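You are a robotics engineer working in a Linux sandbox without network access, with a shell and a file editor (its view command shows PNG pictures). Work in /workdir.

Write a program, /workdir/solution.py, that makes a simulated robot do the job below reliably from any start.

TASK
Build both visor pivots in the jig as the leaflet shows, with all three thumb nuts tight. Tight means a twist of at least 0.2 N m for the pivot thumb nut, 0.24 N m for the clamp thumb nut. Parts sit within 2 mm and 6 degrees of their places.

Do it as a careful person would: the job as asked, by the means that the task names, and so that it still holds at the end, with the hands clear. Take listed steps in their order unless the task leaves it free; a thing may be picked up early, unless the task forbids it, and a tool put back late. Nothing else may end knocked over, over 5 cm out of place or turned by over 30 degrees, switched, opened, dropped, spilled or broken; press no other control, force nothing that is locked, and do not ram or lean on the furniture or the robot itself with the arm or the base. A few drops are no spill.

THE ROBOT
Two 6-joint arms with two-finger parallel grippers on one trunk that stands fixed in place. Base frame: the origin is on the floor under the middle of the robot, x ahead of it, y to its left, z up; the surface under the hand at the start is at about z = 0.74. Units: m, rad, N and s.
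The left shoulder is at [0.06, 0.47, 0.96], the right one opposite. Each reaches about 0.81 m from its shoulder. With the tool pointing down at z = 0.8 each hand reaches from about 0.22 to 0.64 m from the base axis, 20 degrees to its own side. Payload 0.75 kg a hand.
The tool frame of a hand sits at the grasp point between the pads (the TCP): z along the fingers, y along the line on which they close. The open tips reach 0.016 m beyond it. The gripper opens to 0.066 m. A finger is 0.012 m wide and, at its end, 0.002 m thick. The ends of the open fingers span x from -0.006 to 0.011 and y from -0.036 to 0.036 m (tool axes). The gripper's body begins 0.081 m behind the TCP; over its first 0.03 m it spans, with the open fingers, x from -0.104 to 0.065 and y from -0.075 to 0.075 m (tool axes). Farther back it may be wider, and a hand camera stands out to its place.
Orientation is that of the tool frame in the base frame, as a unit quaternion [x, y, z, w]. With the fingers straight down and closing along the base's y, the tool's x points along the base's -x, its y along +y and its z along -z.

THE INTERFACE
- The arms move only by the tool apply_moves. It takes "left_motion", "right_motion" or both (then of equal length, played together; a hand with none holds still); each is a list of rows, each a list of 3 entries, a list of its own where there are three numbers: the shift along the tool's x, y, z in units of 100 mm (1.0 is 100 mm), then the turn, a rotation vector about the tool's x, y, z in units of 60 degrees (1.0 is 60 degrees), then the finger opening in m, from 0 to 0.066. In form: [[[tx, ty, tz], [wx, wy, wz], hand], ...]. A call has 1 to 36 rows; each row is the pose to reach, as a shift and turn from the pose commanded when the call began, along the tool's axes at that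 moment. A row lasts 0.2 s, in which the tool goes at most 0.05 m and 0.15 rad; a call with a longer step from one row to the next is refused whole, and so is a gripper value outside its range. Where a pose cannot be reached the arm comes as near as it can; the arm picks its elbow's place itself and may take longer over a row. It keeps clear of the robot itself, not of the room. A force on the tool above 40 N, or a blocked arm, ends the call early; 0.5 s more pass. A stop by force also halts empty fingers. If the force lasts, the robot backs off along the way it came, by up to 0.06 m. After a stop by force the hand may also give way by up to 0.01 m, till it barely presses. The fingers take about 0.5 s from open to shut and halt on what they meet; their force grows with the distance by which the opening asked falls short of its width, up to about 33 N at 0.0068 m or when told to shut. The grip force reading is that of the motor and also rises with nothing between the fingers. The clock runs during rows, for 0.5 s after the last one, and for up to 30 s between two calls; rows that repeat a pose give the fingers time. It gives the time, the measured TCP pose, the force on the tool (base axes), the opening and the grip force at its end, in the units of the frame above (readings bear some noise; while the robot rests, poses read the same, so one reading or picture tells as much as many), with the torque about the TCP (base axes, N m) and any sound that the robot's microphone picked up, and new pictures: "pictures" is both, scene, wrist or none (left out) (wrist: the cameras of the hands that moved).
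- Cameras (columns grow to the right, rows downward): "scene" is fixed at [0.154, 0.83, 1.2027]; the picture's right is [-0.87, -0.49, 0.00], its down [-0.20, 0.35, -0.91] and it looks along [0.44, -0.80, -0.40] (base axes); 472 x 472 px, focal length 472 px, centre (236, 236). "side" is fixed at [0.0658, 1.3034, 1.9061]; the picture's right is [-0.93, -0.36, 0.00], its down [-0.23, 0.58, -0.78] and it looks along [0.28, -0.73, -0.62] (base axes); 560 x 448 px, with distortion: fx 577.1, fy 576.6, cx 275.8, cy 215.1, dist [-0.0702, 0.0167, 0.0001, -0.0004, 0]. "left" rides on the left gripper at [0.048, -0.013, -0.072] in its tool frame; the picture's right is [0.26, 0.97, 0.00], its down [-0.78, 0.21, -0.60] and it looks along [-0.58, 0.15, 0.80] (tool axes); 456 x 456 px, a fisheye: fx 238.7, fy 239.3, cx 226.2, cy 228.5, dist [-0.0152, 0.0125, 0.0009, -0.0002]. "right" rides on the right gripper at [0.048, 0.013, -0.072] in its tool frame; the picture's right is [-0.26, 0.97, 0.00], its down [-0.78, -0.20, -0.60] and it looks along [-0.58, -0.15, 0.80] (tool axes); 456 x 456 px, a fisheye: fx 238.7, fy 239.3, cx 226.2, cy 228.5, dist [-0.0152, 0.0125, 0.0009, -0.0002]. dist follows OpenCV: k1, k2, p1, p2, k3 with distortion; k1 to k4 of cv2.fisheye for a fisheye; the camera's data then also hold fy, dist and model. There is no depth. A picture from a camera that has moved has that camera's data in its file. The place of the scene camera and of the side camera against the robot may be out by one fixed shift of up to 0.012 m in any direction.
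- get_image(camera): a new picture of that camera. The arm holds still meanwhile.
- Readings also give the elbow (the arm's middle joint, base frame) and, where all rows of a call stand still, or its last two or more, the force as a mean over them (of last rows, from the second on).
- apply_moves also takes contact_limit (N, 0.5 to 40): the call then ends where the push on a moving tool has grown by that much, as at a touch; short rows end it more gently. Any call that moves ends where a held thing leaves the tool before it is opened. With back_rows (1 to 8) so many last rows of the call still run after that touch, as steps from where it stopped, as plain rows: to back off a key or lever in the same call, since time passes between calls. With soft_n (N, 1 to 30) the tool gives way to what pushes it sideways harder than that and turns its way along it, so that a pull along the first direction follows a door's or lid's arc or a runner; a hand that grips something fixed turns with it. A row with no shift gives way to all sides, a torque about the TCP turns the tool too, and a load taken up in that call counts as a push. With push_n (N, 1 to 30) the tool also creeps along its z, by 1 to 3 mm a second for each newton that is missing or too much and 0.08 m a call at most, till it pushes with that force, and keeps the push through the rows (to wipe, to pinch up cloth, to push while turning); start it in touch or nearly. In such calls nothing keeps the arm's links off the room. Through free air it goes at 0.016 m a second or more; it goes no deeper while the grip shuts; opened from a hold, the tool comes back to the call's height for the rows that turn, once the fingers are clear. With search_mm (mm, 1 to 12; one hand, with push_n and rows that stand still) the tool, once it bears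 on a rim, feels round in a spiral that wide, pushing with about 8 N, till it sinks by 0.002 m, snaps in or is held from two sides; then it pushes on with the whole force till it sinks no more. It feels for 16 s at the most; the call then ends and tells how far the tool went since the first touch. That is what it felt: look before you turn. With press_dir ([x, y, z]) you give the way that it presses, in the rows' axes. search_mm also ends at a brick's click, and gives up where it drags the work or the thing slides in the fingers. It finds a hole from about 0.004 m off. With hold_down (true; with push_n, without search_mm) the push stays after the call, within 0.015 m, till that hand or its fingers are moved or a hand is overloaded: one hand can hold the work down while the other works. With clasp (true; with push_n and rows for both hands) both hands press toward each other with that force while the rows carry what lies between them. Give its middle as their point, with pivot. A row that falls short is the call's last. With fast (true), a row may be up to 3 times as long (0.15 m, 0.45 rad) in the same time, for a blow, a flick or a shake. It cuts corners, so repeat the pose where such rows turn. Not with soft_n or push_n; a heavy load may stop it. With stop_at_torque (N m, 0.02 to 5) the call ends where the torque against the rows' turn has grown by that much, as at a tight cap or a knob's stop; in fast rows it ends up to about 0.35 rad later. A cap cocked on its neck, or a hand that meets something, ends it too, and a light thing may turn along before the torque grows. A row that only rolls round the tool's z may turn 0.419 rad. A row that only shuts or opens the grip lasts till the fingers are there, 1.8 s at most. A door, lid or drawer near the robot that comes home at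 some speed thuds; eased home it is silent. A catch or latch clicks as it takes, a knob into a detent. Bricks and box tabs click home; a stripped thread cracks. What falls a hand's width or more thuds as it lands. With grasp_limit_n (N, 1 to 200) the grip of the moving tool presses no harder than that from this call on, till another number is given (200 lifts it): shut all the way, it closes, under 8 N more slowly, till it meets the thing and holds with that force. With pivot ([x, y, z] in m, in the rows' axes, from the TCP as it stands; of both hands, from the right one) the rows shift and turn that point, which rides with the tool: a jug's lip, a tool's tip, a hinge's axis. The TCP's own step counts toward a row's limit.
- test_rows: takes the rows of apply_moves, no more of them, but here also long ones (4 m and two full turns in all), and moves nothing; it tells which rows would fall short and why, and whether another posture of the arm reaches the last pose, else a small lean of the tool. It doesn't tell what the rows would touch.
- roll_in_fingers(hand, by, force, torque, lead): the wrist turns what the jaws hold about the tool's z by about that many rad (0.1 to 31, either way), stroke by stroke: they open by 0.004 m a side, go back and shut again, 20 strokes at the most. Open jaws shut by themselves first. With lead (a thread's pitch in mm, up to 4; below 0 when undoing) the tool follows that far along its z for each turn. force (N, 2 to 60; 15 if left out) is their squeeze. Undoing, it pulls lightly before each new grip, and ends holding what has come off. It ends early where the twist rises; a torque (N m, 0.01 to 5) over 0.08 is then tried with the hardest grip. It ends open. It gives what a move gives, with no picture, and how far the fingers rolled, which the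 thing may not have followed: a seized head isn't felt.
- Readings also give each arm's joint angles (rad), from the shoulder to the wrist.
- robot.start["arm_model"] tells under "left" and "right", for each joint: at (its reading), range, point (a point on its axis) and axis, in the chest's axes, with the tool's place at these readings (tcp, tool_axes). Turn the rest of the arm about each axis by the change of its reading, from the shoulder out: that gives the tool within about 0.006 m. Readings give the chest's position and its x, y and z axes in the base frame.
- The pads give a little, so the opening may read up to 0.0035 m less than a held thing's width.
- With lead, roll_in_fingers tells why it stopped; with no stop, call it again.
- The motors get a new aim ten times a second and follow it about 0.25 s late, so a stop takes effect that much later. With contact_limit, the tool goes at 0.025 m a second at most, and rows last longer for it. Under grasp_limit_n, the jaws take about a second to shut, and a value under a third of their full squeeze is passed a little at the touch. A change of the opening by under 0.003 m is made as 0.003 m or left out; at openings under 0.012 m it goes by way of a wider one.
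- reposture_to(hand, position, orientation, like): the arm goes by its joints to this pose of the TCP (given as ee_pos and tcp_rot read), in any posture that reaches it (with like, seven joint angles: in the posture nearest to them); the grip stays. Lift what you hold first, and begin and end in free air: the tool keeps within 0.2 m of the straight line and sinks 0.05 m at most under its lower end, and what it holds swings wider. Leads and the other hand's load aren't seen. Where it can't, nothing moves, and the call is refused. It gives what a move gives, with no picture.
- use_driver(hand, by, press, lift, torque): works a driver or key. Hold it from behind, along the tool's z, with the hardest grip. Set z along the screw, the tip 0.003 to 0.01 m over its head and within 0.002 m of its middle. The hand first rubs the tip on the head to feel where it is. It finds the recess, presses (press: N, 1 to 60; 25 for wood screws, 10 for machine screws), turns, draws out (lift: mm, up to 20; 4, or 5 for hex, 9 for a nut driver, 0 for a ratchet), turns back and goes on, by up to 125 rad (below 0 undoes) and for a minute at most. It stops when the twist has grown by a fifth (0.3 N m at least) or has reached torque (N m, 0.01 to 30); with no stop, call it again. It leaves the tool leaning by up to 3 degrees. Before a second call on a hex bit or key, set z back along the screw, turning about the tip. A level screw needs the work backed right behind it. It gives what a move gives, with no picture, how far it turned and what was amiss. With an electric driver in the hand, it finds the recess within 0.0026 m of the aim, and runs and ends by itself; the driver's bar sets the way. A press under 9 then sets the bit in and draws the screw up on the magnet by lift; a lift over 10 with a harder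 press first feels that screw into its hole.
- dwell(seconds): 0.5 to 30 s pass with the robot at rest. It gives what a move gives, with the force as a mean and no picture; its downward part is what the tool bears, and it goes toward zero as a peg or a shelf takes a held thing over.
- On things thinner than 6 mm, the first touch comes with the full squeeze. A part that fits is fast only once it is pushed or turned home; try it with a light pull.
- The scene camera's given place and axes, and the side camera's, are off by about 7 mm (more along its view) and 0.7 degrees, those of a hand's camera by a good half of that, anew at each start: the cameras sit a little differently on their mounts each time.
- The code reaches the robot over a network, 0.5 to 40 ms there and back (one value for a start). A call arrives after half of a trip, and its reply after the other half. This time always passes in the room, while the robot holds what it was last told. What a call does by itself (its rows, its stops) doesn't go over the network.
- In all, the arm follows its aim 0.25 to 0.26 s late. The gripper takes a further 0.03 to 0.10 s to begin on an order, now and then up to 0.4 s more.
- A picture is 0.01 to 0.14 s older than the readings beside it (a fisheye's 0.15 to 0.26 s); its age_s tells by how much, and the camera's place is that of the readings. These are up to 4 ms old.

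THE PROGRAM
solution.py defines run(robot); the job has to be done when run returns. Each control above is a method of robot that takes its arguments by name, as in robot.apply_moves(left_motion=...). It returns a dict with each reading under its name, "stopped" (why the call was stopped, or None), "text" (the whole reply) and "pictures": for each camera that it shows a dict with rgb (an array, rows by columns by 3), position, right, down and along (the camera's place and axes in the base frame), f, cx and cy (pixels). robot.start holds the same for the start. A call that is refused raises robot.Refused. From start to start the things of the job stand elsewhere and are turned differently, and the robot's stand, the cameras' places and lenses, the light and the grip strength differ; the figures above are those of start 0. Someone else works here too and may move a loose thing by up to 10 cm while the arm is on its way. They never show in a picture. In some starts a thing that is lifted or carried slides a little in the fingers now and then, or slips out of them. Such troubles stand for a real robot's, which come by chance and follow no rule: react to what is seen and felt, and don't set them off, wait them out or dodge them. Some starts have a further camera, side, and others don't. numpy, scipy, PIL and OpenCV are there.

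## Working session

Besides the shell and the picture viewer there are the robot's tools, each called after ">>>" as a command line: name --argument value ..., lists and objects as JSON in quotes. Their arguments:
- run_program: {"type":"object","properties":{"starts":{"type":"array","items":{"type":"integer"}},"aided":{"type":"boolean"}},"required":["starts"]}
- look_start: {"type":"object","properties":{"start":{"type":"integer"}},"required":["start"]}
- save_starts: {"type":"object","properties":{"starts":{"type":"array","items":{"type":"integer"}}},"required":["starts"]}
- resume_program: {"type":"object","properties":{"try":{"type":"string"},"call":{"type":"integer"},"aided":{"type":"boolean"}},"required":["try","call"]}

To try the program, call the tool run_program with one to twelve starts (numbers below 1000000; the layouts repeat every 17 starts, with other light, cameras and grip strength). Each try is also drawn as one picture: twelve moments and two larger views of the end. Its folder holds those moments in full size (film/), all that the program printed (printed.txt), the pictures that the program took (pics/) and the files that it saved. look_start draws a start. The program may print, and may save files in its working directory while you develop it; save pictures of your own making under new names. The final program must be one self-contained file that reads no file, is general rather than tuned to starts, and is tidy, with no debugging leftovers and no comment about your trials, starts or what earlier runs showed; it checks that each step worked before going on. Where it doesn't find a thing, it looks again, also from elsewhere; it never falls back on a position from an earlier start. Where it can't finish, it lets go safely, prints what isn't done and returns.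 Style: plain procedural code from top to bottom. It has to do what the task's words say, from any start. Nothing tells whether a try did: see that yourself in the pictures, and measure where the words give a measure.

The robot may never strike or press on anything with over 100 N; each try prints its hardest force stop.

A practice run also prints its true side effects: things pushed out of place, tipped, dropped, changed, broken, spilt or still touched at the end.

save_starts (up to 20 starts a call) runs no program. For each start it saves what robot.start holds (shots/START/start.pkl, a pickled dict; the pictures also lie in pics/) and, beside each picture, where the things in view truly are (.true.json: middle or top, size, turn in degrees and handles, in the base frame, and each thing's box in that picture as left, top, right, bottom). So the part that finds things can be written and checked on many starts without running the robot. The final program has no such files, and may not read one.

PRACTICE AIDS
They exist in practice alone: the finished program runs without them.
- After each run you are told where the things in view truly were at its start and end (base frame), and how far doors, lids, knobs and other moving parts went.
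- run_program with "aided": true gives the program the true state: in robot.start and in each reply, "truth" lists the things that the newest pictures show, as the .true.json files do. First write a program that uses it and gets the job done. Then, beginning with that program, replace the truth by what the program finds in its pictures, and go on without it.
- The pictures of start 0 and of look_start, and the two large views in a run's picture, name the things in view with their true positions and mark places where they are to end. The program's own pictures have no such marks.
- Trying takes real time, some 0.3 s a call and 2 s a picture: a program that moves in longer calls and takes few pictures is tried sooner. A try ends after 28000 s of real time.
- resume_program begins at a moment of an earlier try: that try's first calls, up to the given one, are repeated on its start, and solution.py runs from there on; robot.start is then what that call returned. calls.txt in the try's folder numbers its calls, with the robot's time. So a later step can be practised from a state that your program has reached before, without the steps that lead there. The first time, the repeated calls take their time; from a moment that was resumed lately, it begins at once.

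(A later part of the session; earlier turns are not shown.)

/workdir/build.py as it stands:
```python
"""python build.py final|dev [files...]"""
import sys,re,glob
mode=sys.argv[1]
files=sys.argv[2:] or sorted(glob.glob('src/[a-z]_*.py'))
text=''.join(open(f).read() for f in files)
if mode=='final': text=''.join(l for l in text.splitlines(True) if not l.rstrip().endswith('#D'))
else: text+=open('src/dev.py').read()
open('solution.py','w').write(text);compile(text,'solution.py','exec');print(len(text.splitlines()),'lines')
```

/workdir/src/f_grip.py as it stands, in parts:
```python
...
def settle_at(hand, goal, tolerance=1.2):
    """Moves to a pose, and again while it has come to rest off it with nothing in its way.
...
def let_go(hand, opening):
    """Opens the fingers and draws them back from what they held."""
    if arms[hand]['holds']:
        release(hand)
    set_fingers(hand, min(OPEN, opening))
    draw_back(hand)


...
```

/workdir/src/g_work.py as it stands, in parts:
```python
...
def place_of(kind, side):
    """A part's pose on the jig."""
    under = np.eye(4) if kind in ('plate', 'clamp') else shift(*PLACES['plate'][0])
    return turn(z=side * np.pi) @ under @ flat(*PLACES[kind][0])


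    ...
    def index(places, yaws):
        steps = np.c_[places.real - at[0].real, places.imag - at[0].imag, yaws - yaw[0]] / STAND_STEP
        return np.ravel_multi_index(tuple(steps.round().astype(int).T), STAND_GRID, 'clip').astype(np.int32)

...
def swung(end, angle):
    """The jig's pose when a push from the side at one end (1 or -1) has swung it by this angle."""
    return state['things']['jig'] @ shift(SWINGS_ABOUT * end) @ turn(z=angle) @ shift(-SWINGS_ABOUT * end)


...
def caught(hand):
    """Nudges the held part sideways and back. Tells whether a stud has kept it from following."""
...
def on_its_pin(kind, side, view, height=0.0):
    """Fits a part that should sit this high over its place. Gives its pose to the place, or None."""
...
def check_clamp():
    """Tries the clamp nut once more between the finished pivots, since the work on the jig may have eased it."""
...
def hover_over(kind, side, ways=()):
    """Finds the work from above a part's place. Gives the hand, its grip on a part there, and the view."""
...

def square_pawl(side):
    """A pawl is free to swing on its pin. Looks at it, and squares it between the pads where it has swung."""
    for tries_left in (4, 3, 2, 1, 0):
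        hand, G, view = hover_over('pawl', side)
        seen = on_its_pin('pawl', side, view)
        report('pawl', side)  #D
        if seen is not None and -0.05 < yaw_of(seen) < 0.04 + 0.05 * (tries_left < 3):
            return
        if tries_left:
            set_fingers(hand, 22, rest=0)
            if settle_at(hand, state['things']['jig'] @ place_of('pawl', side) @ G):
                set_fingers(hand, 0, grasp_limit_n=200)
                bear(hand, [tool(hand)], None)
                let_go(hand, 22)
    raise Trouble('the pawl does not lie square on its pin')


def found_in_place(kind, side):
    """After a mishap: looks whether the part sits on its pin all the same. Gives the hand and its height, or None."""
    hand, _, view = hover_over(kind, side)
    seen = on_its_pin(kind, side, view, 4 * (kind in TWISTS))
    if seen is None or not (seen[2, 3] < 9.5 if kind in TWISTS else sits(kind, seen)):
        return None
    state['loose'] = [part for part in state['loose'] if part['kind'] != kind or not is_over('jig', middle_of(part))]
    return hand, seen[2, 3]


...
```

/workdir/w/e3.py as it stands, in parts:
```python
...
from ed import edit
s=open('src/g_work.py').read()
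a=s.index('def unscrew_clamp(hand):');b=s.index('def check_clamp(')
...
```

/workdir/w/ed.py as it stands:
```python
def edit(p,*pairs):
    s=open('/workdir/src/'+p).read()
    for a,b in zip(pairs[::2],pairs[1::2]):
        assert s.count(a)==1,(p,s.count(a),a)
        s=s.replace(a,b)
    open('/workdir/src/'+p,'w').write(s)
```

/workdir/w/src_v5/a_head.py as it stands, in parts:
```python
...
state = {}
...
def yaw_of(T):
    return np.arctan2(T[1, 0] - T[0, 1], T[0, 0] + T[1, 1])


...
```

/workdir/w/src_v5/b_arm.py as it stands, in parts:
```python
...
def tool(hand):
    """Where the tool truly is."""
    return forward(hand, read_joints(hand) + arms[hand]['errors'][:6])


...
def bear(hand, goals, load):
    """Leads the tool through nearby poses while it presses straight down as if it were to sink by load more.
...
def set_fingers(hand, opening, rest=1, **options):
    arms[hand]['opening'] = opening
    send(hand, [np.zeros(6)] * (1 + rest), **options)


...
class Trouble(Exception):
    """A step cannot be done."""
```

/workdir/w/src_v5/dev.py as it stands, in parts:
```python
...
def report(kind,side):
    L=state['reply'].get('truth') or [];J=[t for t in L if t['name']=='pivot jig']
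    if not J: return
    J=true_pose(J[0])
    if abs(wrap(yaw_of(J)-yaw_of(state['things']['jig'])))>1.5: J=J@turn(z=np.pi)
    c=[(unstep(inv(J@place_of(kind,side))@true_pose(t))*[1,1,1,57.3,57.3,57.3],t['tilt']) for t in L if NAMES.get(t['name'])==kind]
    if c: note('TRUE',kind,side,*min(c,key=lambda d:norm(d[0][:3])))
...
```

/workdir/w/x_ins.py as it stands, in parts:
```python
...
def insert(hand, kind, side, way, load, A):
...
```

```bash
cd /workdir && for f in x_creep x_clamp x_clamp2 x_clamp3 x_clamp4 x_clamp5; do echo "--- $f"; cat w/$f.py | cut -c1-200 | tail -14; done; for r in 023 024 025 026 027; do echo "== $r"; grep -v "poise\|twist\|work\|placed\|>\|stroke\|arrive\|again" runs/${r}_start48/dbg.txt | sed 's/\s\+/ /g; s/TRUE clamp 0 \[.* \([-0-9]*\)\.[0-9 ]*\] 0/T\1/; s/^\[[0-9]* [0-9]*s\]//' | tr '\n' ';' | cut -c1-1500; echo; done
```

```text
--- x_creep
        note('  tap', push_of(hand))
        if secs: call('dwell', seconds=secs)
    draw_back(hand)
def run(robot):
    restore(robot); state['surveys'] = 1
    hand, G = yaws('start'); yaws('again')
    call('dwell', seconds=30); yaws('dwell 30')
    square(hand, G); yaws('squared')
    call('dwell', seconds=30); yaws('dwell 30')
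    hold_clamp(hand, 16, 20); yaws('clamp 16N 20 s')
    taps(hand, 1, 20); yaws('press 20 s')
    taps(hand, 4); yaws('4 taps')
    hold_clamp(hand, 200, 20); yaws('clamp hard 20 s')
    call('dwell', seconds=30); yaws('dwell 30')
--- x_clamp
        angle=arm['sense']*command_of(hand)[5]+d
        roll(hand,angle,pictures='wrist')
        q=arm['sense']*read_joints(hand)[5]; felt=WRIST_STIFFNESS*(angle-q)
        note('  CURVE wrist %.1f felt %.2f Tz %.2f gap %.1f'%(np.degrees(q-q0),felt,state['reply'][hand+'_torque'][2],gap_of(hand)),tyaw())
        if abs(felt)>limit: break
    bear(hand,[tool(hand)],None); let_go(hand,46); look(hand,'after curve')
def run(robot):
    restore(robot); state['surveys'] = 1
    hand='left'; use(hand)
    look(hand,'start')
    for k in range(4): press(hand,30)
    curve(hand,30,0.03,0.75)
    for k in range(3): press(hand,30)
    curve(hand,6,-0.03,0.75)
--- x_clamp2
    travel(hand,P@G@shift(z=-25)); settle_at(hand,P@G); set_fingers(hand,0,grasp_limit_n=200); bear(hand,[tool(hand)],None)
    T=tool(hand); U=P@flat(dx,dy,0,dyaw)@inv(P)@T
    move(hand,U,rest=1); note('   nudged',side,(inv(P)@tool(hand)-inv(P)@T)[:3,3])
    bear(hand,[tool(hand)],None); let_go(hand,OPEN)
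def run(robot):
    restore(robot); state['surveys'] = 1
    hand='left'; use(hand)
    look(hand,'start')
    for nudges in ([],[],[(0,0,2)],[(0,0,-2)],[(1,0,2)],[(1,0,-2)],[(0,2,0),(1,2,0)],[(0,-2,0),(1,-2,0)]):
        turn_clamp(hand,-75)
        for n in nudges: nudge(hand,*n)
        look(hand,'nudged %s'%nudges)
        turn_clamp(hand,clamp_yaw()+36)
        press(hand,25)
--- x_clamp3
    move(hand,U,rest=1); note('   nudged',side,(inv(P)@tool(hand)-inv(P)@T)[:3,3])
    bear(hand,[tool(hand)],None); let_go(hand,OPEN)

def run(robot):
    restore(robot); state['surveys'] = 1
    hand='left'; use(hand)
    look(hand,'start')
    turn_clamp(hand,25); press(hand,15)
    for k in range(3):
        turn_clamp(hand,-75)
        grip_clamp(hand); screw_down(hand,'clamp',0,1.2); bear(hand,[tool(hand)],None); let_go(hand,46); look(hand,'screwed'); press(hand,15)
    for k in range(2):
        turn_clamp(hand,-60)
        curve(hand,int((clamp_yaw()+34)/2.86),0.05,0.5); press(hand,15)
--- x_clamp4
    note('   STEPS',*o)
def done(hand,secs=15):
    bear(hand,[tool(hand)],None); let_go(hand,46); press(hand,secs)
def run(robot):
    restore(robot); state['surveys'] = 1
    hand='left'; use(hand)
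    look(hand,'start')
    for k in range(2):
        grip_clamp(hand); spin(hand,-75); spin(hand,clamp_yaw()+36); steps(hand,5,0.035,0.65); done(hand)
        grip_clamp(hand); steps(hand,9,-0.035,0.8); done(hand,1)
    for force,past in ((16,60),(16,60),(10,60),(24,60)):
        grip_clamp(hand); spin(hand,-75); set_fingers(hand,40); set_fingers(hand,0,grasp_limit_n=force); note('FORCE',force)
        spin(hand,clamp_yaw()+past); bear(hand,[tool(hand)],None); set_fingers(hand,40); set_fingers(hand,0,grasp_limit_n=200)
        steps(hand,8,0.05,0.44); done(hand)
--- x_clamp5
def run(robot):
    restore(robot); state['surveys'] = 1
    hand='left'; use(hand)
    look(hand,'start')
    quick(hand); press(hand,25)
    grip_clamp(hand); steps(hand,14,-0.035,0.9); bear(hand,[tool(hand)],None); let_go(hand,46); look(hand,'undone')
    quick(hand); press(hand,12)
    grip_clamp(hand); steps(hand,12,0.035,0.9); done(hand)
    note('HOLD LONGER')
    turn_clamp(hand,-75); y=clamp_yaw(); grip_clamp(hand); spin(hand,y+36); spin(hand,0.01); done(hand)
    note('SAME GRIP')
    grip_clamp(hand); spin(hand,-75); roll(hand,arms[hand]['sense']*command_of(hand)[5]+np.radians(clamp_yaw()+36)); bear(hand,[tool(hand)],None); let_go(hand,46); look(hand,'turned'); press(hand,15)
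    note('DEEP')
    turn_clamp(hand,-75); turn_clamp(hand,clamp_yaw()+66); press(hand,15)
== 023
 LOOK start [('back ', 0.0), ('pawl', 2.0), ('back ', 1.0), ('pawl', -2.0), ('clamp', -24.0)]; turned -75 felt -0.20; LOOK turned -75 [('back ', 0.0), ('pawl', 2.0), ('back ', 1.0), ('pawl', -2.0), ('clamp', 51.0)]; LOOK nudged [] [('back ', 0.0), ('pawl', 2.0), ('back ', 1.0), ('pawl', -2.0), ('clamp', 51.0)]; turned 87.0 felt 0.55; LOOK turned 87 [('back ', 0.0), ('pawl', 3.0), ('back ', 1.0), ('pawl', -2.0), ('clamp', -26.0)]; press 10.1; LOOK pressed 25 [('back ', 0.0), ('pawl', 3.0), ('back ', 1.0), ('pawl', -2.0), ('clamp', -26.0)]; turned -75 felt -0.15; LOOK turned -75 [('back ', 0.0), ('pawl', 3.0), ('back ', 1.0), ('pawl', -2.0), ('clamp', 29.0)]; LOOK nudged [] [('back ', 0.0), ('pawl', 3.0), ('back ', 1.0), ('pawl', -2.0), ('clamp', 29.0)]; turned 65.0 felt 0.42; LOOK turned 65 [('back ', 0.0), ('pawl', 4.0), ('back ', 1.0), ('pawl', -2.0), ('clamp', -23.0)]; press 9.9; LOOK pressed 25 [('back ', 0.0), ('pawl', 4.0), ('back ', 1.0), ('pawl', -2.0), ('clamp', -23.0)]; turned -75 felt -0.25; LOOK turned -75 [('back ', 0.0), ('pawl', 4.0), ('back ', 1.0), ('pawl', -2.0), ('clamp', 52.0)]; nudged 0 [-0.3 0.5 -0.1]; LOOK nudged [(0, 0, 2)] [('back ', 0.0), ('pawl', 4.0), ('back ', 1.0), ('pawl', -2.0), ('clamp', 52.0)]; turned 88.0 felt 0.45; LOOK turned 88 [('back ', 0.0), ('pawl', 5.0), ('back ', 1.0), ('pawl', -2.0), ('clamp', -25.0)]; press 12.8; LOOK pressed 25 [('back ', 0.0), ('pawl', 5.0), ('back ', 1.0), ('pawl', -2.0), ('clamp', -25.0)]; turned -75 felt -0.16

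== 024
 LOOK start [('back ', 0.0), ('pawl', 2.0), ('back ', 1.0), ('pawl', -2.0), ('clamp', -24.0)]; turned 25 felt 0.48; LOOK turned 25 [('back ', 0.0), ('pawl', 5.0), ('back ', 1.0), ('pawl', -2.0), ('clamp', -38.0)]; press 6.8; LOOK pressed 15 [('back ', 0.0), ('pawl', 6.0), ('back ', 1.0), ('pawl', -1.0), ('clamp', -35.0)]; turned -75 felt -0.17; LOOK turned -75 [('back ', 0.0), ('pawl', 6.0), ('back ', 1.0), ('pawl', -2.0), ('clamp', 30.0)]; T31; rolled [3. 0.2 0.4] 30.4; T-19; LOOK screwed [('back ', 0.0), ('pawl', 6.0), ('back ', 1.0), ('pawl', -2.0), ('clamp', -31.0)]; press 13.6; LOOK pressed 15 [('back ', 0.0), ('pawl', 6.0), ('back ', 1.0), ('pawl', -2.0), ('clamp', -29.0)]; turned -75 felt -0.13; LOOK turned -75 [('back ', 0.0), ('pawl', 6.0), ('back ', 1.0), ('pawl', -2.0), ('clamp', 46.0)]; T46; rolled [ 4.8 0.3 -0.5] 30.8; T-16; LOOK screwed [('back ', 0.0), ('pawl', 6.0), ('back ', 1.0), ('pawl', -2.0), ('clamp', -31.0)]; press 10.6; LOOK pressed 15 [('back ', 0.0), ('pawl', 6.0), ('back ', 1.0), ('pawl', -2.0), ('clamp', -28.0)]; turned -75 felt -0.11; LOOK turned -75 [('back ', 0.0), ('pawl', 6.0), ('back ', 1.0), ('pawl', -2.0), ('clamp', 47.0)]; T45; rolled [ 6.9 0.3 -2.9] 30.8; T-19; LOOK screwed [('back ', 0.0), ('pawl', 6.0), ('back ', 1.0), ('pawl', -2.0), ('clamp', -33.0)]; press 11.7; LOOK pressed 15 [('back ', 0.0), ('pawl', 6.0), ('back ', 1.0), ('pawl', -2.0), ('clamp', -31.0)]; turned -60 felt -0.16; LOOK turned -60 [('back ', 0.0), ('pawl', 6.0), ('ba

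== 025
 LOOK start [('back ', 0.0), ('pawl', 2.0), ('back ', 1.0), ('pawl', -2.0), ('clamp', -24.0)]; SPIN -75 felt -0.07 gap 30.6 [2.0, -2.0, 51.0]; SPIN 87 felt 0.18 gap 30.0 [5.0, -2.0, -28.0]; STEPS -29:0.30 -30:0.27 -31:0.40 -33:0.29 -34:0.47; press 14.3; LOOK pressed 15 [('back ', 0.0), ('pawl', 6.0), ('back ', 1.0), ('pawl', -1.0), ('clamp', -32.0)]; STEPS -32:-0.35 -31:-0.30 -30:-0.26 -30:-0.39 -28:-0.28 -27:-0.24 -27:-0.20 -27:-0.31 -27:-0.28; press 11.7; LOOK pressed 1 [('back ', 0.0), ('pawl', 6.0), ('back ', 0.0), ('pawl', -2.0), ('clamp', -26.0)]; SPIN -75 felt -0.04 gap 30.8 [6.0, -2.0, 49.0]; SPIN 85 felt 0.26 gap 30.2 [6.0, -2.0, -28.0]; STEPS -28:0.31 -30:0.34 -31:0.35 -32:0.39 -33:0.37; press 10.8; LOOK pressed 15 [('back ', 0.0), ('pawl', 6.0), ('back ', 1.0), ('pawl', -1.0), ('clamp', -31.0)]; STEPS -31:-0.30 -30:-0.35 -28:-0.22 -28:-0.40 -27:-0.27 -26:-0.27 -24:-0.15 -23:-0.15 -22:-0.08; press 12.6; LOOK pressed 1 [('back ', 0.0), ('pawl', 6.0), ('back ', 0.0), ('pawl', -2.0), ('clamp', -21.0)]; SPIN -75 felt -0.12 gap 30.4 [6.0, -2.0, 54.0]; FORCE 16; SPIN 114 felt 0.13 gap 31.2 [6.0, -2.0, -36.0]; STEPS -36:0.35 -37:0.23 -37:0.29 -38:0.29 -38:0.23 -39:0.40 -40:0.48; press 14.1; LOOK pressed 15 [('back ', 0.0), ('pawl', 7.0), ('back ', 0.0), ('pawl', -2.0), ('clamp', -37.0)]; SPIN -75 felt -0.08 gap 30.0 [7.0, -2.0, 31.0]; FORCE 16; SPIN 91 felt 0.11 gap 31.2 [7.0, -2.0, -46.0]; STEPS -46:0.40 -46:0.37 -46:0.38 -47:0.34 -47:0.24 -47:0.39 -47:0.53; press 15.3; L

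== 026
 LOOK start [('back ', 0.0), ('pawl', 2.0), ('back ', 1.0), ('pawl', -2.0), ('clamp', -24.0)]; turned -75 felt -0.14; LOOK turned -75 [('back ', 0.0), ('pawl', 2.0), ('back ', 1.0), ('pawl', -2.0), ('clamp', 51.0)]; turned 87.0 felt 0.57; LOOK turned 87 [('back ', 0.0), ('pawl', 3.0), ('back ', 1.0), ('pawl', -2.0), ('clamp', -27.0)]; press 12.9; LOOK pressed 25 [('back ', 0.0), ('pawl', 3.0), ('back ', 1.0), ('pawl', -2.0), ('clamp', -27.0)]; STEPS -26:-0.38 -26:-0.50 -26:-0.48 -26:-0.39 -26:-0.39 -26:-0.43 -26:-0.19 -26:-0.27 -25:-0.27 -25:-0.44 -25:-0.37 -25:-0.53 -25:-0.68 -22:-0.54; LOOK undone [('back ', 0.0), ('pawl', 3.0), ('back ', 1.0), ('pawl', -2.0), ('clamp', -22.0)]; turned -75 felt -0.17; LOOK turned -75 [('back ', 0.0), ('pawl', 3.0), ('back ', 1.0), ('pawl', -2.0), ('clamp', 53.0)]; turned 89.0 felt 0.54; LOOK turned 89 [('back ', 0.0), ('pawl', 4.0), ('back ', 1.0), ('pawl', -1.0), ('clamp', -25.0)]; press 12.4; LOOK pressed 12 [('back ', 0.0), ('pawl', 4.0), ('back ', 1.0), ('pawl', -1.0), ('clamp', -25.0)]; STEPS -25:0.36 -26:0.29 -26:0.38 -26:0.31 -26:0.41 -26:0.48 -26:0.48 -26:0.62 -26:0.68 -27:0.62 -27:0.53 -27:0.51; press 9.6; LOOK pressed 15 [('back ', 0.0), ('pawl', 4.0), ('back ', 1.0), ('pawl', -1.0), ('clamp', -27.0)]; HOLD LONGER; turned -75 felt -0.13; LOOK turned -75 [('back ', 0.0), ('pawl', 4.0), ('back ', 1.0), ('pawl', -1.0), ('clamp', 29.0)]; SPIN 65 felt 0.44 gap 29.8 [5.0, -1.0, -20.0]; SPIN 0 felt 0.37 gap 29.8 [5.0, -1.0, -20.0]; press

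== 027
 T-24; PRODUCTION; WATCH 2.75 Fz 14.2 [ 2.4 -1.5 0.1]; T-29; T-29; BRISK -1.3 -0.21 30.8; T44; BRISK 2.0 0.76 30.4; T-29; WATCH 0.04 Fz 14.6 [ 0.4 -1. -0.2]; T-29; SLOW CENTRED; T-29; T32; T-11; PRODUCTION; WATCH 2.81 Fz 14.0 [ 1.3 -1. -0.2]; T-34; T-33; BRISK -1.3 -0.21 30.0; T35; BRISK 2.0 0.67 30.8; T-52; WATCH 3.12 Fz 13.3 [ 1.8 -1.5 0. ]; T-49; T-49; BRISK -1.3 -0.28 30.2; T1; BRISK 2.0 0.71 30.8; T-55; WATCH 2.70 Fz 14.8 [ 1.3 -1.5 0.3]; T-52; T-51; BRISK -1.3 -0.20 30.0; T2; BRISK 2.0 0.70 30.8; T-55; WATCH 3.20 Fz 13.9 [ 1.1 -1.2 0.2]; T-50; T-50; BRISK -1.3 -0.27 30.0; T3; BRISK 2.0 0.67 30.8; T-50; WATCH 4.33 Fz 14.4 [ 0.1 -0.6 -0. ]; T-45; T-45; BRISK -1.3 -0.16 30.2; T31; BRISK 2.0 0.78 30.4; T-28; WATCH -0.22 Fz 12.7 [-0.1 -0.2 -0.2]; T-28; ON AXIS; T-28; T33; BRISK 0.57 gap 30.4; WATCH 3.24 Fz 11.4 [ 1.6 -1.2 -0.4]; T-49; ON AXIS FAST; T-48; T24; WATCH 0.07 Fz 15.5 [-0.3 0.1 -0.9]; T-34; PRODUCTION; WATCH -0.12 Fz 16.3 [ 1. -0.3 0.2]; T-34;
```

```bash
cd /workdir && export OMP_NUM_THREADS=1 OPENBLAS_NUM_THREADS=1; cat > w/e4.py <<'E'
import sys;sys.path.insert(0,'w')
from ed import edit
s=open('src/g_work.py').read()
a=s.index('def square_pawl(side):');b=s.index('def found_in_place(')
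edit('g_work.py',s[a:b],'''def square_pawl(side):
    """A pawl is free to swing on its pin. Looks at it, and squares it between the pads where it has swung."""
    for limit in (0.015, 0.04, 0.09, 0.09):
        hand, G, view = hover_over('pawl', side)
        seen = on_its_pin('pawl', side, view)
        report('pawl', side)  #D
        if seen is not None and -0.055 < yaw_of(seen) < limit:
            return
        set_fingers(hand, 22, rest=0)
        if settle_at(hand, state['things']['jig'] @ place_of('pawl', side) @ G):
            set_fingers(hand, 0, grasp_limit_n=200)
            bear(hand, [tool(hand)], None)
            let_go(hand, 22)
    raise Trouble('the pawl does not lie square on its pin')


''')
E
python w/e4.py; python build.py dev; python w/lint.py; R=$(ls runs | grep "^00[78]_" | tr '\n' ' '); set -- $R; (python w/t_plan.py ${@:1:9} > /tmp/p1.txt 2>&1 &  python w/t_plan.py ${@:10} > /tmp/p2.txt 2>&1; wait); cat /tmp/p1.txt /tmp/p2.txt | cut -c1-220
```

```text
2153 lines
unused: ['BRASS', 'time', 'true_parts']
long lines [2118, 2133, 2135, 2138, 2142, 2150, 2153]
 0 front 282.5 [509.  -8. 156.] ['r-58,-60', 'r PUSH end1 -0.90 lean0.34', 'l-39,45', 'r-57,-43'] [400. -27. 105.] in 37 4.8s
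     pla:L pla:R cla:R paw:r7R paw:l7L buf:L buf:R cat:R cat:L whe:L whe:R cov:r0R cov:L nut:L nut:R
 1 front 237.5 [474. -47. 135.] ['l-37,46', 'r-37,-46'] [399. -47. 135.] in 35 2.7s
     pla:L pla:R cla:R paw:R paw:L buf:L buf:R cat:R cat:L whe:L whe:R cov:R cov:L nut:l14L nut:R
 2 front 235.0 [483. 206.  24.] [] [483. 206.  24.] in 109 1.0s
     pla:L pla:r0L cla:r7L paw:r0L paw:L buf:L buf:r0L cat:r0L cat:L whe:L whe:r0L cov:r7L cov:L nut:L nut:r0L
 3 front 235.0 [549.  -5.   1.] ['l-34,33', 'l-111,108'] [402. 137.   1.] in 37 2.7s
     pla:L pla:r0L cla:r0L paw:r0(3s)L paw:L buf:L buf:r0L cat:L cat:r0L whe:L whe:r0L cov:r0L cov:L nut:L nut:r0L
 4 front 287.5 [517.  36. 167.] ['r-69,-47', 'r PUSH end1 -0.90 lean0.50', 'r-87,-63'] [398. -27. 116.] in 10 4.0s
     pla:L pla:R cla:R paw:R paw:L buf:L buf:R cat:R cat:L whe:L whe:R cov:R cov:NONE nut:L nut:R
 5 front 230.0 [533. -35.  96.] ['r-73,-40', 'l-55,46'] [405. -29.  96.] in 113 2.9s
     pla:L pla:R cla:R paw:R paw:L buf:L buf:R cat:R cat:L whe:L whe:R cov:R cov:L nut:L nut:R
 7 front 235.0 [459. 111. 149.] ['l-21,11', 'l-15,8', 'l17,-16', 'r-69,-65', 'r PUSH end-1 -0.90 lean0.58'] [319.  15.  98.] in 17 5.7s
     pla:L pla:R cla:R paw:R paw:L buf:L buf:r0R cat:R cat:L whe:L whe:R cov:R cov:L nut:L nut:R
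 8 front 292.5 [512.  -0.  90.] ['r-50,-32', 'l-29,37', 'r-22,-28'] [409. -23.  90.] in 67 3.5s
     pla:L pla:R cla:R paw:R paw:L buf:l7L buf:R cat:R cat:L whe:L whe:R cov:R cov:l22L nut:L nut:R
 9 front 242.5 [459. 124.  55.] [] [459. 124.  55.] in 101 0.9s
     pla:L pla:r0L cla:r0L paw:r0L paw:L buf:L buf:r0L cat:r0L cat:L whe:L whe:r0L cov:r0L cov:L nut:L nut:r0L
10 front 245.0 [422.  70. 176.] ['l-34,63'] [388. 134. 176.] in 9 2.0s
     pla:L pla:r0L cla:r29L paw:l0L paw:r0L buf:L buf:r0L cat:r0L cat:L whe:L whe:r0L cov:r0L cov:L nut:L nut:r0L
12 front 245.0 [ 425. -136.  174.] ['r-13,-12'] [ 411. -148.  174.] in 32 1.9s
     pla:l0R pla:R cla:R paw:l0R paw:R buf:l0R buf:R cat:R cat:l0R whe:l0R whe:R cov:R cov:l0R nut:l0R nut:R
13 front 202.5 [423.  92. 158.] ['l-41,43'] [381. 135. 158.] in 39 1.7s
     pla:L pla:r0L cla:r0L paw:r0L paw:L buf:L buf:r0L cat:r0L cat:L whe:L whe:r0L cov:r0L cov:L nut:L nut:r0L
14 front 242.5 [476. 122. 119.] ['l-64,53'] [411. 176. 119.] in 62 1.8s
     pla:L pla:r0L cla:r0L paw:r0L paw:L buf:L buf:r0L cat:r0L cat:l0L whe:L whe:r0L cov:r0L cov:L nut:L nut:r0L
15 front 237.5 [487.  27.   4.] ['l-91,94'] [396. 122.   4.] in 25 1.9s
     pla:L pla:r0L cla:r0L paw:r0L paw:L buf:L buf:r0L cat:L cat:r0L whe:L whe:r0L cov:r0L cov:L nut:L nut:r0L
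```

```bash
cd /workdir && cp -r src w/src_v6 && python build.py dev
```

```text
2153 lines
```

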